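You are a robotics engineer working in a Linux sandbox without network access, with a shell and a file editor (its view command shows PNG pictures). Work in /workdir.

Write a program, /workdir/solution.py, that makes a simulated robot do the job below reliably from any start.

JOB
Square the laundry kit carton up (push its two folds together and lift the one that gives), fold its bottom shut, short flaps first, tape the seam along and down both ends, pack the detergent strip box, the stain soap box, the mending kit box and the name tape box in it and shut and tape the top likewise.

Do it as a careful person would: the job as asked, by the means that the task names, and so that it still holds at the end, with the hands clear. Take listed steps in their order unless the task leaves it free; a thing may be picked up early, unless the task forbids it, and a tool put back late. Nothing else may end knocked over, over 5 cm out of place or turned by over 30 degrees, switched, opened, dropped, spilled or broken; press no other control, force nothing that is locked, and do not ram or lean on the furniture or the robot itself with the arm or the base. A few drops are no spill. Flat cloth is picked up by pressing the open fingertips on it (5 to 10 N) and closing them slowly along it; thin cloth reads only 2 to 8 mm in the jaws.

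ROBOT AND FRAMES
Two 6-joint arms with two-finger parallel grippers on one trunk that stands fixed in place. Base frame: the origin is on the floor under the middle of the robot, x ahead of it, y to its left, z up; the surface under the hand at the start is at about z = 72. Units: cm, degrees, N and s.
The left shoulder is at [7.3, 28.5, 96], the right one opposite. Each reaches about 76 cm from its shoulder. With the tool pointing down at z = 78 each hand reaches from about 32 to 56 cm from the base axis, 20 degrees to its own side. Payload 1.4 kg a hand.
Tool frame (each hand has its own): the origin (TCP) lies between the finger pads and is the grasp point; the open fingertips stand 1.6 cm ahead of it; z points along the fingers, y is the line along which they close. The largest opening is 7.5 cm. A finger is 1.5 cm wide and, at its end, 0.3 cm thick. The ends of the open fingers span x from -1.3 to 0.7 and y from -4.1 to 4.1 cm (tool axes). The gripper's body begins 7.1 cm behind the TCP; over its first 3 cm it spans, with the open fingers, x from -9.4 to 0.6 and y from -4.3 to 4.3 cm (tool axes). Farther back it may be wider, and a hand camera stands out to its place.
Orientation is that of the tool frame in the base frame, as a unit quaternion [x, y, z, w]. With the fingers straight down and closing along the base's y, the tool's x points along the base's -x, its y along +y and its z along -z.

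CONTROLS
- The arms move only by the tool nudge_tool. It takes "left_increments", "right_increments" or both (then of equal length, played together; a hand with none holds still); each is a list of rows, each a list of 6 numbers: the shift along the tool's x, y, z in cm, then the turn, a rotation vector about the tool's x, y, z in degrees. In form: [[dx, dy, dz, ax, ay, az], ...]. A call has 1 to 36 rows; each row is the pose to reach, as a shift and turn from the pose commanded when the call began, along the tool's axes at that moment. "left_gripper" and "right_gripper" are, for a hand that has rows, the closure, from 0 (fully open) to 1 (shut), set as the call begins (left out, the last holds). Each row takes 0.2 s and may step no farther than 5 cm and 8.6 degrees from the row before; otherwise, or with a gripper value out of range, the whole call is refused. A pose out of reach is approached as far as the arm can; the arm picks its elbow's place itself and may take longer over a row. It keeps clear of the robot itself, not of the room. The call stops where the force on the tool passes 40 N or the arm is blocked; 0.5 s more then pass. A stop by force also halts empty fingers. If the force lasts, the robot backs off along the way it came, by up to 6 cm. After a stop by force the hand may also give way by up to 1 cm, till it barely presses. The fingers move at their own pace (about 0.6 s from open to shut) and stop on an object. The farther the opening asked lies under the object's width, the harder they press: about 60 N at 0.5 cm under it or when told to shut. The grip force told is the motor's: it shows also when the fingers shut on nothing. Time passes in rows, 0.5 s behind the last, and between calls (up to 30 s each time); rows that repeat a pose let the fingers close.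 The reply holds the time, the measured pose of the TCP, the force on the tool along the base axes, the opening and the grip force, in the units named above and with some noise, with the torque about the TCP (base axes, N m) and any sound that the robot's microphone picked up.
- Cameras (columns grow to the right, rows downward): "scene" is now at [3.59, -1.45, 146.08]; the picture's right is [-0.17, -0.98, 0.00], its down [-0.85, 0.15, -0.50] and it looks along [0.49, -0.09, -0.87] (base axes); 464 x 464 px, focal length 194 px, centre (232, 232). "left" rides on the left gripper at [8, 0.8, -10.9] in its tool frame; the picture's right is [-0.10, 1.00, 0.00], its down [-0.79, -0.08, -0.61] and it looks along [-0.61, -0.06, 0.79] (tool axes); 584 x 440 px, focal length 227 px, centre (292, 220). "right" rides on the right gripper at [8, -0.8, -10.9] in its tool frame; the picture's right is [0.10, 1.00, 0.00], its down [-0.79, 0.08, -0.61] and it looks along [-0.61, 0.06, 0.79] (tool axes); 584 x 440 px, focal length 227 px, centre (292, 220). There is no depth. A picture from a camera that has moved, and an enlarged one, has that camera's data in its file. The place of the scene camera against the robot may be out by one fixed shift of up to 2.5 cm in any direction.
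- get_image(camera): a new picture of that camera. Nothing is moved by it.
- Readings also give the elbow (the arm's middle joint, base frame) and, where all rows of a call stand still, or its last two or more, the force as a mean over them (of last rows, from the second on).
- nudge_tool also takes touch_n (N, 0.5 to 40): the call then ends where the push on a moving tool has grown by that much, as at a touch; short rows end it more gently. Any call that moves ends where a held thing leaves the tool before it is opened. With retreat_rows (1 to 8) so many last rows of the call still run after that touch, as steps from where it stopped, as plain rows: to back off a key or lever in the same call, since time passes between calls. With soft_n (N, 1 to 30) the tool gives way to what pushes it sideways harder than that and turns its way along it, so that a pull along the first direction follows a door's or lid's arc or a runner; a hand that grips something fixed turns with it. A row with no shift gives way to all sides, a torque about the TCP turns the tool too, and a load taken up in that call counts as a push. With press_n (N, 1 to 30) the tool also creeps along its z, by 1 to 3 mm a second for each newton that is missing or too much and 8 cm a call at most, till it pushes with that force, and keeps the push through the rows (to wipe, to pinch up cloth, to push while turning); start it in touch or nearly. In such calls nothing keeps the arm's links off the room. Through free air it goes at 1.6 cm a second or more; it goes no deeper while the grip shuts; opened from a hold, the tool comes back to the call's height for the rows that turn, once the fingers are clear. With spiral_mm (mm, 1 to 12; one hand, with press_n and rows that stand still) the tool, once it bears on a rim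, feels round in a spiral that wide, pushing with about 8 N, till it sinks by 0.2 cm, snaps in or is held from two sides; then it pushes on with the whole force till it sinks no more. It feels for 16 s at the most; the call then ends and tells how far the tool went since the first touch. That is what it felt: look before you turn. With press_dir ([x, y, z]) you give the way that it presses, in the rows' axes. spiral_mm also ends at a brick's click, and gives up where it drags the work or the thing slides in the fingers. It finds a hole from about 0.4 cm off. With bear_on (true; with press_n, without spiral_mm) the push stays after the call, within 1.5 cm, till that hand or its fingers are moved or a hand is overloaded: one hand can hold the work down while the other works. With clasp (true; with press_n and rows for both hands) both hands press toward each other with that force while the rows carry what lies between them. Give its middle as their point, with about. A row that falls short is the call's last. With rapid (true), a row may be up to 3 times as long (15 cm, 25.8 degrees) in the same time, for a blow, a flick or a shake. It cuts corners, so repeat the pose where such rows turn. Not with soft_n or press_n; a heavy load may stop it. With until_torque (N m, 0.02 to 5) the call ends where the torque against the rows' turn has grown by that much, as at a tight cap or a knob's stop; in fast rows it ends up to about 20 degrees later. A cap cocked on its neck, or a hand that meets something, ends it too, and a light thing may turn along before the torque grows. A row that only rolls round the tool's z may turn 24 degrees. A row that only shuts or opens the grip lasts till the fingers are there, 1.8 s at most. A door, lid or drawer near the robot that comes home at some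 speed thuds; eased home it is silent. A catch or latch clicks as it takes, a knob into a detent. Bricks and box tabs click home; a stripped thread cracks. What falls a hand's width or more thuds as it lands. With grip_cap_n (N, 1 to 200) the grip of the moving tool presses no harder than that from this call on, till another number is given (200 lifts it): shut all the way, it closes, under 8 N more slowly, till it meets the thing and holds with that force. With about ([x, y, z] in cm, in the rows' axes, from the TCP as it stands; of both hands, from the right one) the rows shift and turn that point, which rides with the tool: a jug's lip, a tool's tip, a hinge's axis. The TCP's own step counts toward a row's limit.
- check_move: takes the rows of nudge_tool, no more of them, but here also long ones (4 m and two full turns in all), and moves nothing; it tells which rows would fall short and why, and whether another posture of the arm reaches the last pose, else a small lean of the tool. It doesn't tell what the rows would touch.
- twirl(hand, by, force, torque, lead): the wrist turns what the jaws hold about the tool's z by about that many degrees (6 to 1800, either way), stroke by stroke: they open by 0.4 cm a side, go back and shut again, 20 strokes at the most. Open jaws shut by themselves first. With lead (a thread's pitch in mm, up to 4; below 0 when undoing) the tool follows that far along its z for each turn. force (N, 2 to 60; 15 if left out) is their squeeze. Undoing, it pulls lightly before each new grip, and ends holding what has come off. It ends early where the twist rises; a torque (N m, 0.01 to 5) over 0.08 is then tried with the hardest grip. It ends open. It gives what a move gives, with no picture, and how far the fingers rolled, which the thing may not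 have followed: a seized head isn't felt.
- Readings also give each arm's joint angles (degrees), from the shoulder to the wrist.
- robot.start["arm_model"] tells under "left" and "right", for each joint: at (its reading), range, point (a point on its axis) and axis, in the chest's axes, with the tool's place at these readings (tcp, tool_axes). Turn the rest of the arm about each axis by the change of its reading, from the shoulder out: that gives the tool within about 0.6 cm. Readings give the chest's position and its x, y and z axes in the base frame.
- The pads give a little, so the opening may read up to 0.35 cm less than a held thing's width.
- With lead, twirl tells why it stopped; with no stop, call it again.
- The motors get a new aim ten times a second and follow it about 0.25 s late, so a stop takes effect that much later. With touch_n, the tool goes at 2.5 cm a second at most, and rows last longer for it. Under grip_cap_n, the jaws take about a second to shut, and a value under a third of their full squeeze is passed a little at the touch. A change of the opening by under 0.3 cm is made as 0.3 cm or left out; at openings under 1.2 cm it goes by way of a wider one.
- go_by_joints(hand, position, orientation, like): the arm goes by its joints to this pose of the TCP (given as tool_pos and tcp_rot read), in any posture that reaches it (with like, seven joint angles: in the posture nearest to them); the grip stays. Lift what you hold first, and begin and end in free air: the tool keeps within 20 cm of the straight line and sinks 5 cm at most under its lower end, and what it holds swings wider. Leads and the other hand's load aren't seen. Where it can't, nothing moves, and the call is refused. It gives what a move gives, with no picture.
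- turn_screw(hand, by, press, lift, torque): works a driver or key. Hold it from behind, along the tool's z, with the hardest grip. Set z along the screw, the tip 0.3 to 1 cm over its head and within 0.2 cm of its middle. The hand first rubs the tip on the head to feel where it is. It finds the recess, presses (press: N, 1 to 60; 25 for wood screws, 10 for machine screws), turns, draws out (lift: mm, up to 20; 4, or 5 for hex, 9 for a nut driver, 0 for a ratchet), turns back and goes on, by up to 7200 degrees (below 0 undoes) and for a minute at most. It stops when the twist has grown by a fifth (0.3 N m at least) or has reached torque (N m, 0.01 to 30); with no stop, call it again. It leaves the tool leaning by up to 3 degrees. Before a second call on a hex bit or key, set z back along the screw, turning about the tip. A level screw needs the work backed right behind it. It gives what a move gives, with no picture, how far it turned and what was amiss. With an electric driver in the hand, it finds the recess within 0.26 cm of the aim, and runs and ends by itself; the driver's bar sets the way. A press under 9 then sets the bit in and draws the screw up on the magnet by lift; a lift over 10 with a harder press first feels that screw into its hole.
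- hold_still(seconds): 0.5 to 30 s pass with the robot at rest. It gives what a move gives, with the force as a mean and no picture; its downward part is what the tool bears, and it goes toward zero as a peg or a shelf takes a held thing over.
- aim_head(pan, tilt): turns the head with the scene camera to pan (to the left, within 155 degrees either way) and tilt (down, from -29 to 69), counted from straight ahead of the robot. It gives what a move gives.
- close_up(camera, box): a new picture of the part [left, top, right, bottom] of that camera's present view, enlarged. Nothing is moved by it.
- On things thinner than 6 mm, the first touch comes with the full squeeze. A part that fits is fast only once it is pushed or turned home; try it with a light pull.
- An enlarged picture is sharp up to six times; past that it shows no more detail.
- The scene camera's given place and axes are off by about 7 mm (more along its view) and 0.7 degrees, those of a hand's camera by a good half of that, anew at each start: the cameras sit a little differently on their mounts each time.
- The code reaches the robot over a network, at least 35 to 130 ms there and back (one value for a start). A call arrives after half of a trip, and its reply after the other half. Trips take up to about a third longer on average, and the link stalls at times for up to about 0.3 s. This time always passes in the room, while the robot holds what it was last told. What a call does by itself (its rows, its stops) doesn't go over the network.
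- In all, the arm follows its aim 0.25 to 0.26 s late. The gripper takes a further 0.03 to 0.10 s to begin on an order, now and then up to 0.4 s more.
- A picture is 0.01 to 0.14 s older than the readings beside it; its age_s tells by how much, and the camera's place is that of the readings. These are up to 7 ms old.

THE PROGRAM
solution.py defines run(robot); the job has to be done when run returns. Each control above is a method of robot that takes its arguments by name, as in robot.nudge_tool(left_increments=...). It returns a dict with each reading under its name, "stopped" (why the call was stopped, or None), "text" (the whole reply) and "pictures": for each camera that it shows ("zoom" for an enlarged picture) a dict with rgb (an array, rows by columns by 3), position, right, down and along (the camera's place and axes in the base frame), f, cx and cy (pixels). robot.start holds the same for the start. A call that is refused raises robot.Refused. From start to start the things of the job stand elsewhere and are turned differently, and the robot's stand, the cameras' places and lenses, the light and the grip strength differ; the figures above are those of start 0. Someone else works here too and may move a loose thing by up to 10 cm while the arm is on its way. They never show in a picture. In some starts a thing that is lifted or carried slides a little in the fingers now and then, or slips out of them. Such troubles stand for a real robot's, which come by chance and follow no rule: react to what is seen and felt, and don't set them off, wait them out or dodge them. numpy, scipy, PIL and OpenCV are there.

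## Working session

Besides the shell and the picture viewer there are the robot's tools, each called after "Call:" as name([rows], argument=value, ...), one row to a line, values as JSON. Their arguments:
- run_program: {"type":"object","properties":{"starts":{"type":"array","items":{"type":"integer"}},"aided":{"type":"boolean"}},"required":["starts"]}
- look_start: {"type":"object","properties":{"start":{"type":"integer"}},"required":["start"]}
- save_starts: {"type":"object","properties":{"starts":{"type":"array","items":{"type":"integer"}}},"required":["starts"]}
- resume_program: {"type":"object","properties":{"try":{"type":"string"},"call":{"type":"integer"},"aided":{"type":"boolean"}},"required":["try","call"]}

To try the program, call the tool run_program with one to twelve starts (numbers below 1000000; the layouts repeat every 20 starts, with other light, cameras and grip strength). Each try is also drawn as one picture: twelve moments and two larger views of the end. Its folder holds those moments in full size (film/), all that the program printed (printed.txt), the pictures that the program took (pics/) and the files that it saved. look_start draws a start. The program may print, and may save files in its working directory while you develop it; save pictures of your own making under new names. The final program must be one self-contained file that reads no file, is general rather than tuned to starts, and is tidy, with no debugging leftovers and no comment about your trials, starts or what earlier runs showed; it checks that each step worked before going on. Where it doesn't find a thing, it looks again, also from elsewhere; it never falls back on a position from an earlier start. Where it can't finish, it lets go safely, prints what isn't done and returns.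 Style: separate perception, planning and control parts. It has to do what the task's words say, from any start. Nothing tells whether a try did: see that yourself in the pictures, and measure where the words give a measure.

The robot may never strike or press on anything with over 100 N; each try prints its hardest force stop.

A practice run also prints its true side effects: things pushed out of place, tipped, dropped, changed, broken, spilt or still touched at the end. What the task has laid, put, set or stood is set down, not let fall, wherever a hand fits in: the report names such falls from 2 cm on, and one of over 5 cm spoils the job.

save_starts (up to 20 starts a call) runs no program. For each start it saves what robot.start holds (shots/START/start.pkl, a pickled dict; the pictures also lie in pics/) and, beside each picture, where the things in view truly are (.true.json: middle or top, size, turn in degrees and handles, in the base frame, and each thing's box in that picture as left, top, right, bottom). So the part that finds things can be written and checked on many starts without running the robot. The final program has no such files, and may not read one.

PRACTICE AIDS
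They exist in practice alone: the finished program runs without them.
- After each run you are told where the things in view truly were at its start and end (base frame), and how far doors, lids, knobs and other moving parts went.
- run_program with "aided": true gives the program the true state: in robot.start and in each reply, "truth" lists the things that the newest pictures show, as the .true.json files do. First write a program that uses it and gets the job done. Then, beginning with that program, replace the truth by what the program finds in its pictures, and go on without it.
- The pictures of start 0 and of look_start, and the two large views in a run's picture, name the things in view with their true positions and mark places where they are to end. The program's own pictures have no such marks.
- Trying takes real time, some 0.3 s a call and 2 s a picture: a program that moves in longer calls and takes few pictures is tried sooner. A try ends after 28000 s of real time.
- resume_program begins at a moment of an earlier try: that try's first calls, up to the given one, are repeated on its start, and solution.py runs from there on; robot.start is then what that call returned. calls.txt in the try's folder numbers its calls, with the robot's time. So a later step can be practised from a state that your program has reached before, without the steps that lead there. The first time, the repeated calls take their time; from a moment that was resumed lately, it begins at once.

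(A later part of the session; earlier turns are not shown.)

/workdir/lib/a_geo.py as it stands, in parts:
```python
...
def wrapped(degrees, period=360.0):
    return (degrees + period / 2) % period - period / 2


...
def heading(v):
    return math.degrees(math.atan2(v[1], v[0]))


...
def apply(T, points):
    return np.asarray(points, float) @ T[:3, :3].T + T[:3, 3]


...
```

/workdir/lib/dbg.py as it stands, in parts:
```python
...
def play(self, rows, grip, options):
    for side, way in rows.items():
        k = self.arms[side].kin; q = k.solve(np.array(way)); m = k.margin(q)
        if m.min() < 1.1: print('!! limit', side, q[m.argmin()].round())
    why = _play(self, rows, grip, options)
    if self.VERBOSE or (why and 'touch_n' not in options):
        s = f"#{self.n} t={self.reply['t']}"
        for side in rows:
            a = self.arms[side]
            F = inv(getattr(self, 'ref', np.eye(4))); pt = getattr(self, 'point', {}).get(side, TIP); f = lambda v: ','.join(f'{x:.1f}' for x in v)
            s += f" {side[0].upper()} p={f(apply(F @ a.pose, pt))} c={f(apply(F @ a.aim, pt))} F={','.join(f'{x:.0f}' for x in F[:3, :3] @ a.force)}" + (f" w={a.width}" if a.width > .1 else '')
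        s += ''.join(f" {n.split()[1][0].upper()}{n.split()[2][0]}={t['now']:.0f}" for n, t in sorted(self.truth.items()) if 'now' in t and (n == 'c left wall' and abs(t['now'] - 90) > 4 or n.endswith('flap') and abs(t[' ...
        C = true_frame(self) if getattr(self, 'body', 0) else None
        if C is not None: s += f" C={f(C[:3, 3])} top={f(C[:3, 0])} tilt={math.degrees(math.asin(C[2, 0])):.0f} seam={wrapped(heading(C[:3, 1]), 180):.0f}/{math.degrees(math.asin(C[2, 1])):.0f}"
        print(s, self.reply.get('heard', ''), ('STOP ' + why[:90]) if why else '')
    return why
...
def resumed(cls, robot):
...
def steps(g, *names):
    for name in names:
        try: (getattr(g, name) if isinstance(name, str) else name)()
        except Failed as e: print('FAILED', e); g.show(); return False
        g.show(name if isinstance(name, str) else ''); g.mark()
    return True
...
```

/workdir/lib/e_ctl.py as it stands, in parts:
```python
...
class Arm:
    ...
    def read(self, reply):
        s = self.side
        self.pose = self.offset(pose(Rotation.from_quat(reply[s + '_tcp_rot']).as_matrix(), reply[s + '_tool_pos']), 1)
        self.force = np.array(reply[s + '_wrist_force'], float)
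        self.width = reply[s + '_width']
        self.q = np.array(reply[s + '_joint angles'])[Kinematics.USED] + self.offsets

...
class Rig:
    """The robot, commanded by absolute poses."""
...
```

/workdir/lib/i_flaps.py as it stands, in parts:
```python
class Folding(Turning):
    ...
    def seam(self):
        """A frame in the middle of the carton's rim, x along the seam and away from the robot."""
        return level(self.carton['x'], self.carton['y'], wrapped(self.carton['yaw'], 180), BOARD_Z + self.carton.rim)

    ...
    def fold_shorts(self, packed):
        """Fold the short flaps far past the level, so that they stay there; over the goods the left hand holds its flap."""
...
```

View /workdir/runs/084_start37/film.png

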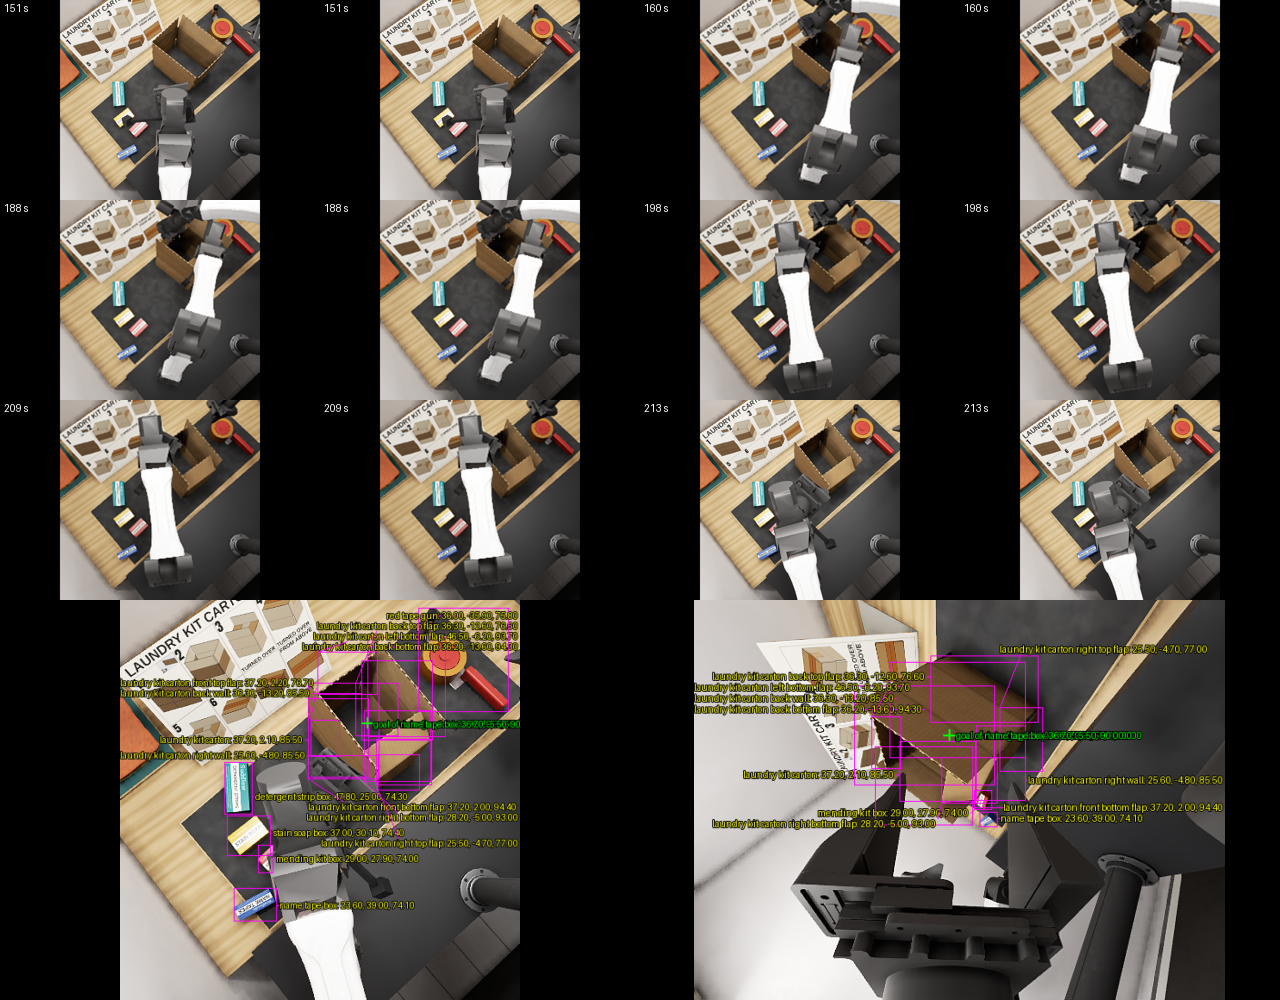

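```bash
cd /workdir; sed -n 58,112p runs/081_start37/printed.txt | sed 's/ C=.*seam=/ /; s/t=[0-9.]* //' | cut -c1-170
```

```text
  pair 1.1 ((85, 0), (85, 7))
#117 L p=-10.1,4.3,8.9 c=-10.1,4.2,9.1 F=-0,0,0 R p=15.4,-3.9,7.8 c=16.8,-3.7,9.1 F=-2,-1,-2 Bb=-5 Bt=8 Lb=34 Lw=84 Rb=14 -6/-0  
#118 L p=-10.0,4.2,4.4 c=-9.9,4.1,4.6 F=0,1,1 R p=14.6,-3.9,3.1 c=16.6,-3.7,4.6 F=2,-0,-0 Bb=-5 Bt=8 Lb=34 Lw=84 Rb=14 -6/-0  
#119 L p=-8.0,3.5,4.4 c=-8.0,3.6,4.6 F=-0,-1,0 R p=12.6,-3.4,3.3 c=14.6,-3.2,4.6 F=2,-0,1 Bb=-5 Bt=8 Lb=34 Lw=84 Rb=14 -6/-0  
#120 L p=-6.4,2.9,4.3 c=-5.8,3.0,4.6 F=-2,2,1 R p=11.3,-2.9,3.5 c=12.4,-2.6,4.4 F=4,-1,2 Bb=-5 Bt=8 Lb=34 Lw=84 Rb=17 -6/-0  
#121 L p=-5.1,2.6,3.5 c=-3.8,2.5,3.5 F=-4,2,4 R p=10.4,-2.6,3.0 c=10.4,-2.1,3.3 F=5,-2,3 Bb=-5 Bt=8 Fb=-3 Lb=46 Lw=84 Rb=35 -6/-0  
#122 L p=-3.9,2.1,1.7 c=-2.5,2.2,1.6 F=-2,2,5 R p=9.7,-2.3,1.9 c=9.2,-1.9,1.4 F=4,-3,11 Bb=-8 Bt=8 Fb=-7 Lb=60 Lw=84 Rb=62 -6/-0  
#123 L p=-3.6,1.9,0.7 c=-2.4,3.1,-0.4 F=-4,2,14 R p=9.4,-2.5,1.1 c=9.1,-2.6,-0.4 F=-1,-3,21 Bb=-16 Fb=-10 Ft=-7 Lb=67 Lw=84 Rb=74 -6/0  
#124 L p=-2.9,2.9,-2.1 c=-2.9,4.1,-2.5 F=0,-1,4 R p=7.8,-3.4,-2.5 c=9.6,-3.6,-2.3 F=1,1,4 Bb=-10 Bt=12 Lb=116 Rb=113 -6/-0  
#125 L p=-3.1,3.8,-3.7 c=-3.8,5.0,-3.9 F=1,-1,1 R p=8.1,-4.1,-4.0 c=10.6,-4.4,-3.6 F=-1,0,2 Bb=-10 Bt=12 Lb=128 Rb=129 -6/-0  
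#126 L p=-4.2,4.4,-4.4 c=-5.2,5.5,-4.6 F=2,-1,3 R p=8.6,-4.7,-4.9 c=12.0,-4.7,-4.1 F=0,1,4 Bb=-10 Bt=12 Lb=140 Rb=141 -6/0  
#127 L p=-5.2,4.8,-5.0 c=-6.2,5.9,-5.0 F=1,-0,2 R p=9.0,-5.2,-5.3 c=13.1,-5.0,-4.4 F=-5,-0,2 Bb=-10 Bt=12 Lb=146 Rb=151 -5/0  
#128 L p=-6.1,5.2,-5.3 c=-7.0,6.2,-5.3 F=2,-1,2 R p=9.7,-5.5,-5.5 c=14.0,-5.2,-4.5 F=-3,2,5 Bb=-9 Bt=11 Lb=150 Lw=95 Rb=160 -4/0  
#130 L p=-3.3,4.6,-3.8 c=-3.2,4.6,-3.4 F=0,0,0 R p=7.2,-4.4,-4.2 c=9.9,-4.1,-3.4 F=3,1,1 Bb=-10 Bt=11 Lb=127 Rb=128 -3/0  
#131 L p=-3.3,3.2,-0.9 c=-3.1,3.2,-0.4 F=-1,0,-1 R p=7.4,-3.1,-1.3 c=9.8,-2.8,-0.4 F=-1,-1,-1 Bb=-10 Bt=11 Lb=104 Rb=99 -1/0  
#132 L p=-3.3,2.3,3.1 c=-3.3,2.4,3.6 F=-0,0,-1 R p=8.2,-2.2,2.7 c=10.0,-2.0,3.6 F=0,0,-1 Bb=-10 Bt=11 Rb=98 -1/0  
#133 L p=-3.2,2.2,10.2 c=-3.3,2.4,10.6 F=0,0,-0 R p=8.7,-2.1,9.6 c=10.0,-2.0,10.6 F=-0,0,-1 Bb=-10 Bt=11 Rb=98 -1/0  
  pair 2.9 ((65, -2), (80, 2))
#134 L p=4.3,12.1,10.8 c=4.4,12.3,11.0 F=2,-0,-0 Bb=-10 Bt=11 Ft=-7 Rb=98 -1/0  
#135 R p=1.1,-12.0,10.9 c=2.3,-11.9,11.0 F=0,0,-0 Bb=-10 Bt=11 Ft=-7 Rb=98 -1/0  
#136 L p=4.2,11.7,6.1 c=4.2,11.9,6.3 F=-1,1,-1 R p=0.5,-11.5,6.4 c=2.4,-11.4,6.3 F=0,-0,1 Bb=-10 Bt=11 Ft=-7 Rb=98 -1/0  
#137 L p=3.5,8.7,5.8 c=3.5,8.9,6.0 F=-1,1,-1 R p=1.3,-8.7,6.0 c=3.2,-8.5,6.0 F=-2,-0,2 Bb=-3 Bt=9 Ft=-6 Rb=98 -1/0  
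#138 L p=3.0,7.2,5.3 c=3.0,6.8,5.6 F=2,0,2 R p=1.7,-7.1,5.5 c=3.8,-6.5,5.6 F=-0,-3,1 Bb=11 Bt=11 Fb=8 Ft=-7 Rb=98 -1/0  
#139 L p=2.6,7.1,4.3 c=2.7,5.6,5.3 F=2,4,1 R p=1.9,-6.7,4.6 c=4.0,-5.3,5.2 F=-0,-5,1 Bb=17 Bt=11 Fb=11 Ft=-7 Rb=98 -1/0  
#140 L p=2.6,6.8,3.2 c=2.4,4.6,4.5 F=3,6,2 R p=1.9,-6.0,3.6 c=4.3,-4.2,4.4 F=-1,-6,5 Bb=31 Bt=12 Fb=13 Ft=-8 Rb=98 -1/-0  
#141 L p=2.7,6.2,1.4 c=2.2,3.7,3.0 F=3,8,4 R p=2.0,-5.3,2.0 c=4.5,-3.3,2.9 F=-1,-9,6 Bb=60 Bt=18 Fb=10 Ft=-10 Rb=98 -1/-0  
#142 L p=2.7,5.6,-0.5 c=2.1,3.5,0.6 F=0,9,7 R p=2.5,-3.9,0.5 c=4.5,-3.1,0.6 F=-1,-4,7 Bt=18 Fb=7 Ft=-9 Rb=98 0/-0  
#143 L p=2.9,5.8,-1.1 c=0.9,5.5,-2.0 F=0,13,17 R p=2.5,-3.6,0.1 c=3.1,-4.1,-1.4 F=-1,-4,20 Bt=19 Fb=8 Ft=-9 Lb=98 Rb=98 0/0  
#145 L p=2.3,4.4,1.8 c=2.2,3.9,2.6 F=1,2,-1 R p=2.4,-3.8,2.2 c=4.4,-3.5,2.6 F=-0,-1,1 Bb=82 Bt=13 Ft=-8 Rb=98 1/0  
#146 L p=2.6,5.4,5.6 c=2.6,5.6,6.0 F=-0,1,-1 R p=2.3,-5.2,5.6 c=4.0,-5.1,6.0 F=-0,1,-1 Bb=54 Bt=13 Ft=-8 Rb=98 1/0  
#147 L p=3.7,9.3,11.7 c=3.6,9.4,12.0 F=-2,0,-1 R p=1.8,-8.8,12.0 c=3.0,-9.0,12.0 F=-1,0,-0 Bb=54 Bt=11 Ft=-8 Rb=98 1/0  
#148 L p=-6.1,17.8,12.6 c=-6.3,18.0,12.8 F=0,0,1 w=7.51 R p=-12.2,-12.8,8.9 c=-10.6,-12.8,7.8 F=-0,-0,0 w=7.51 Bb=54 Bt=11 Rb=98 1/0  
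  fit Carton 0.82 3
  fit Carton 0.81 3
  pair 1.1 ((85, 0), (85, 7))
#152 L p=-11.8,1.2,9.0 c=-11.7,1.2,9.1 F=1,-0,0 R p=14.6,-3.8,7.8 c=16.0,-3.6,9.1 F=-2,-1,-2 Bb=54 Bt=11 Rb=98 1/0  
#153 L p=-11.6,1.2,4.5 c=-11.5,1.2,4.6 F=-1,0,-0 R p=13.8,-3.8,3.1 c=15.8,-3.5,4.6 F=3,0,1 Bb=54 Bt=11 Rb=98 1/0  
#154 L p=-9.5,0.8,4.5 c=-9.5,0.9,4.6 F=-1,1,-0 R p=11.9,-3.4,3.4 c=13.8,-3.3,4.6 F=3,-1,1 Bb=53 Bt=11 Rb=98 0/0  
#155 L p=-7.4,0.4,4.4 c=-7.2,0.6,4.6 F=-0,1,0 R p=9.6,-3.1,3.5 c=11.5,-2.9,4.4 F=2,-0,1 Bb=52 Bt=11 Rb=98 -1/-0  
#156 L p=-5.4,0.1,3.3 c=-5.2,0.3,3.5 F=-1,2,0 R p=7.9,-2.7,2.7 c=9.5,-2.7,3.3 F=3,-1,2 Bb=57 Bt=11 Rb=98 -3/-0  
#157 L p=-4.1,-0.1,1.5 c=-3.9,0.2,1.6 F=-0,1,-0 R p=6.5,-2.6,0.9 c=8.2,-2.6,1.4 F=3,-0,1 Bb=62 Bt=11 Ft=-8 Rb=98 -4/-0  
#158 L p=-4.1,0.8,-0.4 c=-3.9,1.0,-0.4 F=-1,0,0 R p=6.5,-3.3,-0.8 c=8.2,-3.3,-0.4 F=2,1,1 Bb=64 Bt=11 Ft=-8 Rb=98 -5/-0  
#159 L p=-4.6,1.9,-2.6 c=-4.5,2.0,-2.5 F=-0,2,-0 R p=6.8,-4.3,-2.6 c=8.8,-4.2,-2.3 F=-0,-0,1 Bb=59 Bt=11 Ft=-8 Rb=98 -5/-0  
#160 L p=-5.4,2.5,-3.9 c=-5.5,2.8,-3.9 F=-0,1,2 R p=7.4,-5.0,-4.0 c=9.9,-4.9,-3.5 F=-2,-1,0 Bb=63 Ft=-8 Rb=98 -5/0  
#161 L p=-6.4,2.6,-4.5 c=-6.8,3.1,-4.6 F=1,3,3 R p=8.7,-5.2,-4.9 c=11.4,-5.1,-4.1 F=-2,-1,-0 Bb=67 Ft=-8 Rb=98 -3/0  
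#162 L p=-7.5,3.0,-4.9 c=-7.9,3.3,-5.0 F=3,0,3 R p=9.8,-5.4,-5.2 c=12.5,-5.2,-4.4 F=-3,-0,-0 Bb=72 Ft=-8 Rb=98 -1/0  
#163 L p=-8.2,3.2,-5.2 c=-8.7,3.5,-5.2 F=2,1,4 R p=10.6,-5.5,-5.5 c=13.4,-5.3,-4.5 F=-1,-1,0 Bb=74 Ft=-8 Rb=98 1/0  
#165 L p=-5.0,2.4,-3.7 c=-4.8,2.4,-3.4 F=2,-2,-1 R p=6.7,-5.0,-4.1 c=9.1,-4.7,-3.4 F=3,0,0 Bb=56 Bt=11 Ft=-8 Rb=98 -0/0  
#166 L p=-4.8,1.1,-0.8 c=-4.6,1.1,-0.4 F=0,-2,-0 R p=6.6,-3.7,-1.2 c=8.9,-3.4,-0.4 F=1,0,-0 Bb=54 Bt=11 Ft=-8 Rb=98 -0/-0  
#167 L p=-4.7,0.2,3.1 c=-4.7,0.3,3.6 F=0,0,-0 R p=7.1,-2.7,2.8 c=9.0,-2.6,3.6 F=0,-0,-1 Bb=54 Bt=11 Ft=-8 Rb=98 -0/-0  
#168 L p=-4.6,0.0,10.2 c=-4.7,0.3,10.6 F=1,-1,0 R p=7.8,-2.7,9.8 c=9.0,-2.6,10.6 F=0,-0,-1 Bb=54 Bt=11 Ft=-8 Rb=98 -0/-0  
  pair 2.9 ((80, 2), (65, -2))
#169 L p=5.7,10.2,10.8 c=5.8,10.5,11.0 F=-1,1,-0 Bb=54 Bt=11 Ft=-8 Rb=98 -0/-0  
#170 R p=-2.6,-12.6,11.4 c=-1.5,-12.8,11.0 F=-0,0,0 Bb=54 Bt=11 Ft=-8 Rb=98 -0/-0  
#171 L p=5.5,9.9,6.2 c=5.7,10.0,6.3 F=-0,0,1 R p=-3.2,-12.3,6.8 c=-1.4,-12.3,6.3 F=-0,-1,-0 Bb=54 Bt=11 Ft=-8 Rb=98 -0/-0  
```

```bash
cd /workdir; python3 - <<'E'
s=open('lib/dbg.py').read()
s=s.replace("""s = f"#{self.n} t={self.reply['t']}\"""","""s = f"#{self.n}\"""")
s=s.replace("""        if C is not None: s += f" C={f(C[:3, 3])} top={f(C[:3, 0])} tilt={math.degrees(math.asin(C[2, 0])):.0f} seam={wrapped(heading(C[:3, 1]), 180):.0f}/{math.degrees(math.asin(C[2, 1])):.0f}\"""",
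"""        if C is not None and self.body == 2: s += f" C={f(apply(F, C[:3, 3])[:2])}/{wrapped(heading(F[:3, :3] @ C[:3, 1]), 180):.0f}" + (f" tilt={math.degrees(math.acos(min(1, abs(C[2, 0])))):.0f}" if abs(C[2, 0]) < .999 else '')
        elif C is not None: s += f" C={f(C[:3, 3])} top={f(C[:3, 0])} tilt={math.degrees(math.asin(C[2, 0])):.0f} seam={wrapped(heading(C[:3, 1]), 180):.0f}/{math.degrees(math.asin(C[2, 1])):.0f}\"""")
s=s.replace("abs(t['now'] - 90) > 4 or","abs(t['now'] - 90) > 1.5 or").replace("why[:90]","why[8:70]")
open('lib/dbg.py','w').write(s)
E
cat > lib/x3.py <<'E'
def run(robot):
    g=resumed(Folding,robot); Rig.VERBOSE=Rig.SPLIT=True; g.ref=g.seam(); g.body=2
    steps(g,lambda: g.fold_shorts(False),g.fold_longs)
E
./mk a_ b_ c_ d_ e_ f_ g_ h_ i_ dbg x3
```

```text
(no output)
```

Call:
resume_program(try="080_start21", call=62, aided=true)

```text
start 21: the program ran to its end; ended at 227 s after 26 calls; force stops 1, the hardest at 41 N; side effects: none; picture: runs/085_start21/film.png
truly, at the start (base frame, cm): laundry kit carton middle [29.7, -7.3, 73.1], turned -92.0 degrees; detergent strip box middle [41.5, 12.1, 74.3], turned -155.0 degrees; laundry kit carton inside top [25.2, -7.2, 80.7], turned -92.0 degrees; stain soap box middle [26.6, 25.6, 74.4], turned -90.0 degrees; mending kit box middle [29.8, 14.7, 74.0], turned -103.0 degrees; name tape box middle [19.8, 24.6, 74.1], turned 100.0 degrees; laundry kit carton left wall middle [29.8, -3.8, 73.7], turned to 2.0 degrees (shut 90.0, open 0.0); laundry kit carton left top flap middle [38.3, -4.1, 73.7], turned to 0.0 degrees (shut 90.0, open 0.0); laundry kit carton front top flap middle [38.6, -7.6, 73.1], turned to 0.0 degrees (shut 90.0, open 0.0);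 black work board middle [30.4, -15.9, 72.4], turned -92.0 degrees; laundry kit carton back wall middle [29.2, -22.3, 74.0], turned to 178.0 degrees (shut 90.0, open 0.0); laundry kit carton left bottom flap middle [21.3, -3.6, 73.7], turned to 0.0 degrees (shut 90.0, open 0.0); laundry kit carton front bottom flap middle [20.8, -7.1, 73.1], turned to 0.0 degrees (shut 90.0, open 0.0); laundry kit carton back top flap middle [38.1, -22.6, 74.0], turned to 0.0 degrees (shut 90.0, open 0.0); laundry kit carton back bottom flap middle [20.3, -22.0, 74.0], turned to 0.0 degrees (shut 90.0, open 0.0); carton leaflet middle [65.2, -17.9, 85.3], turned -86.0 degrees
truly, at the end (base frame, cm): laundry kit carton middle [34.4, -2.2, 85.5], turned 176.0 degrees; detergent strip box middle [41.5, 12.1, 74.3], turned -155.0 degrees; laundry kit carton inside top [33.9, -9.9, 90.0], turned 176.0 degrees; stain soap box middle [26.6, 25.6, 74.4], turned -90.0 degrees; mending kit box middle [29.8, 14.7, 74.0], turned -103.0 degrees; name tape box middle [19.8, 24.6, 74.1], turned 100.0 degrees; laundry kit carton front bottom flap middle [34.4, -2.4, 94.4], turned to 1.4 degrees (shut 90.0, open 0.0); laundry kit carton back bottom flap middle [33.4, -17.9, 94.4], turned to -4.8 degrees (shut 90.0, open 0.0); laundry kit carton right bottom flap middle [25.3, -9.4, 93.0], turned to 42.3 degrees (shut 90.0, open 0.0); laundry kit carton left bottom flap middle [43.9, -10.6, 93.8], turned to 17.8 degrees (shut 90.0, open 0.0); laundry kit carton back wall middle [33.5, -17.6, 85.5], turned to 89.9 degrees (shut 90.0, open 0.0); laundry kit carton left wall middle [45.1, -10.7, 85.5], turned to 90.1 degrees (shut 90.0, open 0.0); laundry kit carton right wall middle [22.8, -9.2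, 85.5], turned to 90.1 degrees (shut 90.0, open 0.0); laundry kit carton back top flap middle [33.5, -17.0, 76.6], turned to 8.7 degrees (shut 90.0, open 0.0); laundry kit carton left top flap middle [45.1, -10.6, 77.0], turned to 0.2 degrees (shut 90.0, open 0.0); laundry kit carton right top flap middle [22.7, -9.1, 77.0], turned to -0.9 degrees (shut 90.0, open 0.0)
truly, parts that move: laundry kit carton left wall turns from 90 (shut) to 0 (open) degrees: 2 at the start, 2 to 96.6 on the way, 90.1 at the end; laundry kit carton left top flap turns from 90 (shut) to 0 (open) degrees: 0 at the start, 0 to 0.2 on the way, 0.2 at the end; laundry kit carton front top flap turns from 90 (shut) to 0 (open) degrees: 0 at the start, -0.8 to 5.4 on the way, 0 at the end; laundry kit carton back wall turns from 90 (shut) to 0 (open) degrees: 178 at the start, 83.4 to 178 on the way, 89.9 at the end; laundry kit carton left bottom flap turns from 90 (shut) to 0 (open) degrees: 0 at the start, 0 to 38.1 on the way, 17.8 at the end; laundry kit carton front bottom flap turns from 90 (shut) to 0 (open) degrees: 0 at the start, -3.4 to 2.6 on the way, 1.4 at the end; laundry kit carton back top flap turns from 90 (shut) to 0 (open) degrees: 0 at the start, 0 to 18.8 on the way, 8.7 at the end; laundry kit carton back bottom flap turns from 90 (shut) to 0 (open) degrees: 0 at the start, -33.1 to 2.9 on the way, -4.8 at the end
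0 Rb=52 C=0.0,-0.2/-4  
#70 L p=-7.5,-0.1,1.2 c=-6.3,1.3,-0.4 F=-5,3,18 R p=9.8,-2.3,2.1 c=6.3,-1.3,-0.4 F=4,-1,7 Bb=-19 Bt=3 Lb=30 Lw=80 Rb=67 C=-0.0,-0.5/-4  
#71 L p=-7.7,-0.6,0.2 c=-7.0,2.2,-2.4 F=-3,2,26 R p=10.6,-3.6,0.4 c=7.1,-2.2,-2.3 F=3,-2,6 Bb=-22 Bt=9 Fb=-3 Lb=33 Lw=81 Rb=70 C=-0.1,-1.3/-4  
#72 L p=-7.9,-1.6,-0.3 c=-8.0,2.8,-3.9 F=-2,3,30 R p=11.3,-4.6,-0.9 c=8.2,-2.7,-3.5 F=2,-3,5 Bb=-24 Bt=18 Fb=-3 Lb=34 Lw=81 Rb=71 C=-0.1,-2.5/-4  
#73 L p=-8.1,-3.0,0.8 c=-8.1,-3.0,0.8 F=-3,4,15 R p=12.1,-4.8,-1.4 c=12.1,-4.8,-1.4 F=1,-1,4 Bb=-22 Bt=19 Lb=33 Lw=82 Rb=72 C=-0.3,-3.0/-3  STOP in row 3 (left hand): the force on the tool passed its limit a
#75 L p=-7.8,-2.3,-0.5 c=-7.4,2.6,-3.4 F=-6,0,37 R p=11.5,-4.2,-1.7 c=7.4,-2.6,-3.4 F=5,-4,17 Bb=-24 Bt=19 Lb=38 Lw=82 Rb=75 C=-0.3,-3.1/-2  
#76 L p=-7.8,-1.1,0.7 c=-7.0,1.3,-0.4 F=-4,-1,20 R p=10.7,-1.5,0.5 c=7.0,-1.3,-0.4 F=7,-1,2 Bb=-20 Bt=10 Lb=35 Lw=83 Rb=75 C=-0.3,-1.8/-3  
#77 L p=-8.0,1.0,2.3 c=-7.0,0.5,3.6 F=-2,0,1 R p=8.7,-0.4,3.8 c=7.0,-0.5,3.6 F=3,-1,-1 Bb=-15 Ft=5 Lb=28 Lw=83 Rb=69 C=-1.3,-1.0/-8 tilt=5  
#78 L p=-7.1,1.2,9.1 c=-7.0,0.5,10.6 F=-0,0,-0 R p=7.0,-0.3,10.3 c=7.0,-0.5,10.6 F=-0,1,-0 Bb=-13 Lb=18 Lw=79 Rb=43 C=-1.2,-1.7/-5  
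#78 t=212  true[ 34.2 -12.9  85.5] seam4 top[ 0.01  0.   -1.  ] Bb=-13 Lb=18 Lw=79 Rb=43 Rw=79 | [ 35.1 -11.   85.6] 9 spread=89
  pair 2.7 ((80, 2), (50, -2))
#81 L p=2.2,11.8,11.2 c=2.0,12.0,11.0 F=0,1,-0 Bb=-13 Bt=6 Lb=18 Lw=79 Rb=43 C=-1.3,-1.6/-6  
#82 R p=-1.8,-11.9,11.0 c=-2.0,-12.0,11.0 F=-0,-0,0 Bb=-13 Bt=6 Lb=18 Lw=79 Rb=43 C=-1.3,-1.7/-6  
#83 L p=1.9,11.6,6.3 c=2.0,11.5,6.3 F=1,-1,-1 R p=-2.0,-11.5,6.3 c=-2.0,-11.5,6.3 F=-1,0,-0 Bb=-13 Bt=6 Lb=18 Lw=79 Rb=43 C=-1.3,-1.7/-6  
#84 L p=2.0,8.4,6.1 c=2.0,8.4,6.0 F=-2,2,-1 R p=-2.0,-8.6,6.1 c=-2.0,-8.5,5.9 F=-0,-2,2 Bb=-7 Bt=6 Ft=3 Lb=18 Lw=79 Rb=43 C=-1.2,-0.1/-6  
#85 L p=1.9,8.1,5.9 c=2.1,6.2,5.7 F=-1,9,15 R p=-1.9,-8.5,5.8 c=-2.0,-6.5,5.5 F=-4,-11,17 Bb=-6 Bt=6 Lb=18 Lw=80 Rb=43 C=-1.2,-0.1/-6  
#86 L p=2.1,7.0,5.5 c=2.1,5.0,5.4 F=-1,11,15 R p=-1.9,-7.7,5.2 c=-2.1,-5.2,5.1 F=-5,-12,16 Bt=19 Lb=18 Rb=42 C=-1.2,-0.3/-13  
#87 L p=2.1,9.8,5.9 c=2.0,10.0,6.0 F=0,-2,-0 R p=-2.1,-10.1,6.0 c=-2.0,-10.0,6.0 F=1,1,-1 Bb=-5 Bt=9 Lb=18 Rb=42 C=-0.9,1.2/-13  
#88 L p=2.1,10.8,11.9 c=2.0,11.0,12.0 F=1,-0,0 R p=-2.1,-11.1,11.9 c=-2.0,-11.0,12.0 F=-1,0,-2 Bb=-5 Bt=9 Lb=18 Rb=42 C=-0.9,1.2/-13  
#88 t=227  true[34.  -9.9 85.5] seam-4 top[-0.  0. -1.] Bb=-5 Bt=9 Lb=18 Lw=90 Rb=42 Rw=90 | [ 35.1 -11.   85.6] 9 spread=89
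```

```bash
cd /workdir; head -10 runs/085_start21/printed.txt | cut -c1-190; grep -l "fold_short" runs/0[2-4]*/solution.py | head -30 | tr '\n' ' '; for r in runs/04[3-9]_start18 runs/05[01]_start18; do echo $r; grep -h ">> \(45\|90\|140\|in\|off\|held\|(\)" $r/printed.txt | cut -c1-200 | head -8; done
```

```text
resumed 080_start21 62 0.0
  pair 1.1 ((85, 0), (85, 7))
#63 R p=14.8,-0.9,10.5 c=14.0,-0.5,9.1 F=2,0,1 Bb=-9 Lw=92 C=-0.5,-0.0/-0  
#64 L p=-13.9,0.4,9.5 c=-14.0,0.5,9.1 F=0,-2,1 Bb=-9 Lw=92 C=-0.5,-0.0/-0  
#65 L p=-13.8,0.7,4.8 c=-13.8,0.5,4.6 F=0,-1,-0 R p=14.6,-1.4,5.9 c=13.8,-0.5,4.6 F=2,0,0 Bb=-9 Lw=92 C=-0.5,-0.0/-0  
#66 L p=-12.0,0.6,4.7 c=-11.8,0.5,4.6 F=-1,2,-1 R p=12.6,-1.3,5.8 c=11.8,-0.5,4.6 F=3,-0,0 Bb=-9 C=-0.3,-0.1/-1  
#67 L p=-10.2,0.6,4.6 c=-9.5,0.5,4.5 F=-3,3,-0 R p=11.2,-1.3,5.7 c=9.5,-0.5,4.4 F=4,-1,2 Bb=-9 Lb=8 Lw=82 Rb=9 C=0.1,-0.1/-4  
#68 L p=-9.2,0.5,3.7 c=-7.5,0.5,3.4 F=-5,2,2 R p=10.1,-1.3,5.3 c=7.5,-0.5,3.3 F=3,-0,6 Bb=-9 Lb=17 Lw=81 Rb=21 C=-0.1,-0.1/-4  
#69 L p=-7.9,0.2,2.1 c=-6.2,0.5,1.5 F=-5,2,6 R p=9.6,-1.5,3.5 c=6.2,-0.6,1.4 F=6,-1,5 Bb=-9 Lb=25 Lw=80 Rb=52 C=0.0,-0.2/-4  
#70 L p=-7.5,-0.1,1.2 c=-6.3,1.3,-0.4 F=-5,3,18 R p=9.8,-2.3,2.1 c=6.3,-1.3,-0.4 F=4,-1,7 Bb=-19 Bt=3 Lb=30 Lw=80 Rb=67 C=-0.0,-0.5/-4  
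runs/042_start18/solution.py runs/043_start18/solution.py runs/044_start18/solution.py runs/045_start18/solution.py runs/046_start18/solution.py runs/047_start18/solution.py runs/048_start18/solution.py runs/049_start18/solution.py runs/043_start18
>> (110, 5.5) C[41.1  0.3 85.5] ex[-0. -0. -1.] ey[-0.98 -0.21  0.  ] Lb=103 Lw=88 Rb=78 Rw=88 FL [0.2 0.7 0.3] FR [-1.8 -0.7  3.1]
>> (125, 5.8) C[41.1  0.3 85.5] ex[-0. -0. -1.] ey[-0.98 -0.21  0.  ] Lb=116 Lw=88 Rb=78 Rw=88 FL [ 0.3 -0.7  0.3] FR [1.7 0.4 2.8]
>> (138, 6) C[40.9  0.2 85.7] ex[ 0.02  0.   -1.  ] ey[-0.98 -0.21 -0.02] Lb=127 Lw=88 Rb=78 Rw=88 FL [1.4 0.6 0.4] FR [1.5 0.  2.6]
>> (150, 6) C[38.5 -0.2 87.3] ex[ 0.18  0.04 -0.98] ey[-0.96 -0.21 -0.19] Lb=129 Lw=88 Rb=78 Rw=88 FL [ 0.3 -0.2  0.4] FR [2.1 1.9 1.5]
>> off C[37.7 -1.  85.5] ex[ 0.  0. -1.] ey[-1.   -0.04 -0.  ] Bt=2 Lb=76 Lw=88 Rb=78 Rw=88 FL [1.3 0.3 0. ] FR [-1.4 -0.1 -0.9]
>> (110, 5.5) C[37.9 -1.  85.7] ex[-0.02  0.   -1.  ] ey[-1.   -0.04  0.02] Ft=2 Lb=76 Lw=88 Rb=118 Rw=88 FL [-0.3 -0.1  6.9] FR [-0.3 -1.1  0.4]
>> (125, 5.8) C[38.9 -1.1 86.4] ex[-0.09  0.   -1.  ] ey[-1.   -0.04  0.09] Ft=2 Lb=76 Lw=88 Rb=138 Rw=88 FL [-2.5  1.8  4.8] FR [-0.6 -0.2 -0.9]
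>> (138, 6) C[39.6 -1.1 86.9] ex[-0.14 -0.   -0.99] ey[-0.99 -0.04  0.14] Ft=2 Lb=78 Lw=88 Rb=146 Rw=88 FL [-2.5  0.1  3.4] FR [-1.1 -0.8 -0.4]
runs/044_start18
>> in C[41.1  0.3 85.5] ex[ 0. -0. -1.] ey[-0.98 -0.21 -0.  ] Lb=73 Lw=88 Rb=78 FL [ 0.7 -0.6  0. ] FR [-0.1  0.8  0.2]
>> held 30 C[41.1  0.3 85.5] ex[ 0. -0. -1.] ey[-0.98 -0.21 -0.  ] Lb=73 Lw=88 Rb=78 FL [ 0.6  0.  -0.1] FR [0.7 0.4 0.4]
>> off C[41.2  0.3 85.5] ex[ 0. -0. -1.] ey[-0.98 -0.21 -0.  ] Lb=82 Lw=88 Rb=78 FL [-1.1  0.1 -1.3] FR [-1.  -0.2  1.5]
>> in C[41.2  0.3 85.5] ex[ 0. -0. -1.] ey[-0.98 -0.21 -0.  ] Lb=82 Lw=88 Rb=78 FL [-0.3  0.   0. ] FR [ 0.3 -0.1  0.8]
>> held 90 C[41.2  0.2 85.5] ex[ 0. -0. -1.] ey[-0.98 -0.2  -0.  ] Lb=83 Lw=88 Rb=78 FL [-0.6 -0.3  0. ] FR [ 1.2 -0.2  0.9]
>> off C[41.2  0.2 85.5] ex[ 0. -0. -1.] ey[-0.98 -0.2  -0.  ] Lb=76 Lw=87 Rb=90 FL [0.2 0.  0.2] FR [ 0.  -0.1 -0.1]
>> in C[41.2  0.2 85.5] ex[ 0. -0. -1.] ey[-0.98 -0.21  0.  ] Lb=74 Lw=87 Rb=87 FL [ 1.4 -0.8  0.6] FR [-0.3  0.   0.6]
>> held 240 C[41.2  0.3 85.5] ex[ 0. -0. -1.] ey[-0.98 -0.21 -0.  ] Lb=73 Lw=88 Rb=83 FL [ 0.1 -0.5  0.8] FR [-0.2 -0.3 -0.3]
runs/045_start18
>> in C[41.1  0.3 85.5] ex[ 0. -0. -1.] ey[-0.98 -0.21  0.  ] Lb=119 Lw=88 Rb=124 FL [-1.5 -0.5  1.4] FR [-0.2  0.1  1.8]
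>> held 30 C[41.1  0.3 85.5] ex[ 0. -0. -1.] ey[-0.98 -0.21  0.  ] Lb=120 Lw=88 Rb=124 FL [-0.7 -0.8  2.5] FR [-0.5 -0.1  1.6]
>> off C[41.1  0.4 85.5] ex[ 0. -0. -1.] ey[-0.98 -0.21  0.  ] Bt=2 Lb=72 Lw=88 Rb=78 FL [-0.3 -0.7 -2. ] FR [-0.8  0.2 -0.7]
>> in C[41.1  0.4 85.5] ex[ 0. -0. -1.] ey[-0.98 -0.21  0.  ] Bt=2 Lb=120 Lw=88 Rb=124 FL [-1.9  0.   2.3] FR [ 0.1 -0.4  2. ]
>> held 180 C[41.   0.5 85.5] ex[ 0. -0. -1.] ey[-0.98 -0.21 -0.  ] Bt=2 Lb=120 Lw=87 Rb=126 FL [-0.5 -0.3  1.2] FR [ 0.8 -0.3  1.1]
>> off C[41.   0.6 85.5] ex[ 0. -0. -1.] ey[-0.98 -0.21 -0.  ] Bt=2 Lb=72 Lw=88 Rb=78 FL [-0.7 -0.3 -0.9] FR [-0.6  0.  -0.8]
runs/046_start18
>> off C[41.1  0.5 85.5] ex[-0.  0. -1.] ey[-0.97 -0.25  0.  ] Bt=2 Lb=29 Lw=92 Rb=27 Rw=92 FL [0.7 0.6 3.8] FR [-5.5 -1.9  2.5]
>> (45, 5.3) C[45.8  3.5 85.5] ex[-0.    0.01 -1.  ] ey[-0.82 -0.58 -0.  ] Ft=2 Lb=14 Lw=99 Rb=11 Rw=99 FL [-8.2 14.7 10.3] FR [  1.6 -20.2  13.9]
>> (88, 5) C[48.2  3.8 85.5] ex[-0.    0.01 -1.  ] ey[-0.68 -0.73 -0.  ] Bt=-9 Ft=4 Lb=14 Lw=106 Rb=10 Rw=106 FL [-13.3  19.5  19.1] FR [  5.7 -23.5  18.4]
>> (100, 5) C[48.7  3.5 85.4] ex[-0.  0. -1.] ey[-0.67 -0.74 -0.  ] Bb=-2 Bt=-13 Ft=8 Lb=14 Lw=107 Rb=10 Rw=107 FL [-15.4  17.8  18.1] FR [  3.4 -26.2  21.5]
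>> (112, 5) C[49.2  3.5 85.4] ex[-0.  0. -1.] ey[-0.65 -0.76 -0.  ] Bb=-2 Bt=-16 Ft=10 Lb=13 Lw=109 Rb=10 Rw=109 FL [-14.7  16.   17.1] FR [  4.3 -21.4  19.8]
>> off C[42.8 -2.6 85.5] ex[ 0. -0. -1.] ey[-0.89 -0.45 -0.  ] Lb=13 Lw=87 Rb=10 Rw=87 FL [ 0.2 -0.3 -0.5] FR [-1.5 -0.4 -0.9]
runs/047_start18
>> off C[37.3  1.  85.5] ex[ 0. -0. -1.] ey[-0.9  -0.43 -0.  ] Lb=66 Lw=88 Rb=78 FL [ 0.  -0.3 -0.1] FR [-0.7 -0.5 -1. ]
>> off C[37.4  1.1 85.5] ex[ 0. -0. -1.] ey[-0.91 -0.42 -0.  ] Lb=74 Lw=87 Rb=87 FL [ 0.9 -0.3  0.4] FR [-2.6 -2.1 -0.7]
>> (45, 5.3) C[37.7  1.3 85.5] ex[-0.  0. -1.] ey[-0.9  -0.44  0.  ] Bb=8 Fb=11 Lb=74 Lw=90 Rb=82 FL [-5.7 11.3  2. ] FR [  5.3 -10.7   4.6]
>> (88, 5) C[38.1  1.1 85.5] ex[ 0. -0. -1.] ey[-0.88 -0.48 -0.  ] Bb=10 Fb=9 Lb=74 Lw=90 Rb=82 FL [-2.7  3.4  2.7] FR [ 0.6 -3.7  2.1]
>> (100, 5) C[38.3  0.8 85.5] ex[ 0. -0. -1.] ey[-0.87 -0.49  0.  ] Bb=11 Fb=9 Ft=2 Lb=74 Lw=90 Rb=82 FL [-4.6  6.4  6.4] FR [ 1.1 -5.4  1.1]
>> (112, 5) C[38.5  0.7 85.5] ex[-0.  0. -1.] ey[-0.87 -0.49 -0.  ] Bb=12 Fb=8 Ft=3 Lb=74 Lw=90 Rb=82 FL [-4.4  5.4  6. ] FR [ 2.6 -4.3  0.6]
>> off C[35.3 -0.6 85.5] ex[ 0.  0. -1.] ey[-0.78 -0.63 -0.  ] Lb=74 Lw=90 Rb=82 FL [-0.5 -0.3 -0.2] FR [-1.6  0.8 -0.5]
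runs/048_start18
>> in C[41.1  0.2 85.5] ex[ 0. -0. -1.] ey[-0.98 -0.21  0.  ] Lb=128 Lw=88 Rb=134 FL [-3.  -0.1  2.2] FR [-0.1  0.2  1.9]
>> (8.2, -3.7, 3, 19, 3) C[41.   0.3 85.5] ex[ 0. -0. -1.] ey[-0.98 -0.21 -0.  ] Bt=2 Lb=133 Lw=86 Rb=144 FL [-3.8 -0.7  2.1] FR [2.3 0.9 0.8]
>> (8.9, -3.7, 3, 19, 4) C[41.   0.3 85.5] ex[ 0. -0. -1.] ey[-0.98 -0.2  -0.  ] Bt=2 Lb=138 Lw=86 Rb=152 FL [-4.3 -1.5 -0.6] FR [4.5 1.6 1.5]
>> (9.3, -3.7, 3, 19, 5) C[40.9  0.3 85.5] ex[ 0. -0. -1.] ey[-0.98 -0.18  0.  ] Bt=2 Lb=139 Lw=86 Rb=159 FL [-5.3 -0.3  0.4] FR [5.8 1.7 3.1]
>> off C[41.   0.5 85.5] ex[ 0. -0. -1.] ey[-0.99 -0.17 -0.  ] Bt=2 Lb=81 Lw=87 Rb=90 FL [ 1.4 -0.6  1. ] FR [ 0.1 -0.6 -1.4]
runs/049_start18
>> in C[41.1  0.2 85.5] ex[ 0. -0. -1.] ey[-0.98 -0.21  0.  ] Lb=128 Lw=88 Rb=134 FL [-3.  -0.1  2.2] FR [-0.1  0.2  1.9]
>> (8.2, -4.2, 3.3, 16, 3) C[41.1  0.3 85.5] ex[ 0. -0. -1.] ey[-0.98 -0.21 -0.  ] Bt=2 Lb=141 Lw=87 Rb=147 FL [-4.1 -0.6  1.6] FR [1.5 1.1 0.8]
>> (8.9, -4.8, 3.5, 13, 4) C[41.   0.2 85.5] ex[ 0. -0. -1.] ey[-0.98 -0.21 -0.  ] Lb=150 Lw=87 Rb=162 FL [-3.7 -1.4 -0.3] FR [2.2 1.4 2.5]
>> (9.3, -5.0, 3.5, 12, 5) C[41.3  0.3 85.5] ex[ 0. -0. -1.] ey[-0.98 -0.19 -0.  ] Lb=152 Lw=84 Rb=163 FL [-6.4 -0.6  3.2] FR [5.5 1.7 6.5]
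>> held C[41.3  0.3 85.5] ex[ 0.   -0.01 -1.  ] ey[-0.98 -0.19 -0.  ] Lb=154 Lw=84 Rb=163 FL [-4.1 -1.6  3. ] FR [4.6 0.5 3.3]
>> off C[41.4  0.5 85.5] ex[ 0. -0. -1.] ey[-0.98 -0.17 -0.  ] Lb=106 Lw=87 Rb=107 FL [ 1.2 -0.6 -0.3] FR [-0.8 -0.1 -0.9]
>> (45, 5.3) C[41.5  0.2 85.5] ex[ 0. -0. -1.] ey[-0.98 -0.18 -0.  ] Bb=14 Fb=30 Ft=4 Lb=102 Lw=87 Rb=103 FL [-1.4  9.4  1. ] FR [ 1.8 -6.2  2.9]
>> (88, 5) C[42.3 -3.5 86.1] ex[-0.02  0.14 -0.99] ey[-0.99 -0.16  0.  ] Fb=54 Ft=15 Lb=99 Lw=87 Rb=100 FL [-1.2  1.5  3.1] FR [ 0.7 -0.7  2. ]
runs/050_start18
>> (9.2, 5.4, 20, 5, 5) C[41.4  0.5 85.5] ex[ 0. -0. -1.] ey[-0.98 -0.17 -0.  ] Bb=5 Fb=6 Lb=102 Lw=87 Rb=102 FL [0.  1.1 3.6] FR [-1.  -2.4  3.7]
>> (8.3, 4.7, 20, 6, 6) C[41.4  0.6 85.5] ex[ 0. -0. -1.] ey[-0.98 -0.18 -0.  ] Bb=12 Fb=14 Lb=101 Lw=87 Rb=101 FL [-1.5  2.6  4.3] FR [ 0.  -3.2  7.2]
>> (7.0, 4.4, 24, 5, 6) C[41.4  0.6 85.5] ex[ 0. -0. -1.] ey[-0.98 -0.17 -0.  ] Bb=16 Bt=2 Fb=16 Lb=101 Lw=87 Rb=101 FL [0.1 4.  2.1] FR [ 2.4 -4.2  2.3]
>> (5, 4.2, 32, 3, 5) C[41.4  0.7 85.5] ex[ 0. -0. -1.] ey[-0.98 -0.18 -0.  ] Bb=15 Bt=2 Fb=16 Lb=101 Lw=87 Rb=101 FL [-0.5  6.2  3.3] FR [ 3.  -7.5  2.6]
>> (2.9, 0.6, 46, 0, 6) C[41.4  0.4 85.5] ex[ 0. -0. -1.] ey[-0.98 -0.18  0.  ] Bb=12 Fb=13 Ft=2 Lb=98 Lw=87 Rb=99 FL [0.  4.3 5.2] FR [ 0.6 -4.6  2.6]
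>> (2.9, 0.3, 46, 0, 12) C[41.5  0.2 85.5] ex[ 0. -0. -1.] ey[-0.98 -0.17 -0.  ] Bb=17 Fb=21 Ft=4 Lb=96 Lw=87 Rb=99 FL [-2.1  5.6  6.2] FR [ 0.4 -3.4  2.2]
runs/051_start18
>> (9.3, 6.1, 26) True 43 C[41.4  0.6 85.5] ex[ 0. -0. -1.] ey[-0.98 -0.18  0.  ] Lb=106 Lw=87 Rb=107 Rw=87 FL [-1.3  0.4 -0.3] FR [-2.4 -0.8 -1.3]
>> (8.3, 5.7, 26) True 44 C[41.4  0.6 85.5] ex[-0. -0. -1.] ey[-0.98 -0.18  0.  ] Fb=2 Lb=106 Lw=87 Rb=106 Rw=87 FL [-0.1 -0.2 -0.9] FR [-0.5 -1.   1.7]
>> (7.3, 5.3, 28) True 45 C[41.4  0.6 85.5] ex[-0. -0. -1.] ey[-0.98 -0.18  0.  ] Bb=7 Fb=8 Lb=103 Lw=87 Rb=103 Rw=87 FL [-0.9  2.   5. ] FR [ 0.1 -2.8  1.4]
>> (6.0, 4.9, 32) False 47 C[41.4  0.6 85.5] ex[ 0. -0. -1.] ey[-0.98 -0.18  0.  ] Bb=14 Fb=17 Lb=102 Lw=87 Rb=102 Rw=87 FL [-0.8  6.8  1. ] FR [ 0.9 -8.3  2.3]
>> (4.6, 4.2, 38) True 48 C[41.4  0.6 85.5] ex[ 0. -0. -1.] ey[-0.98 -0.18  0.  ] Bb=38 Fb=40 Lb=102 Lw=87 Rb=101 Rw=87 FL [-0.9  6.7  0.1] FR [ 1.8 -5.3  1.2]
>> (3.4, 2.8, 44) False 50 C[41.4  0.5 85.5] ex[-0. -0. -1.] ey[-0.98 -0.18  0.  ] Bb=57 Fb=61 Lb=100 Lw=87 Rb=100 Rw=87 FL [0.9 3.6 2.1] FR [ 0.7 -4.4  2.5]
>> 90 C[41.4  0.6 85.5] ex[ 0. -0. -1.] ey[-0.98 -0.18  0.  ] Bb=80 Bt=2 Fb=84 Lb=99 Lw=87 Rb=99 Rw=87 FL [ 0.7 -2.7  6.1] FR [-0.3  0.8  4.9]
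>> 90 C[41.3  0.7 85.5] ex[-0.  0. -1.] ey[-0.98 -0.18  0.  ] Bb=90 Bt=3 Fb=90 Lb=98 Lw=87 Rb=99 Rw=87 FL [ 0.   0.  11.8] FR [ 0.7 -0.4 10.8]
```

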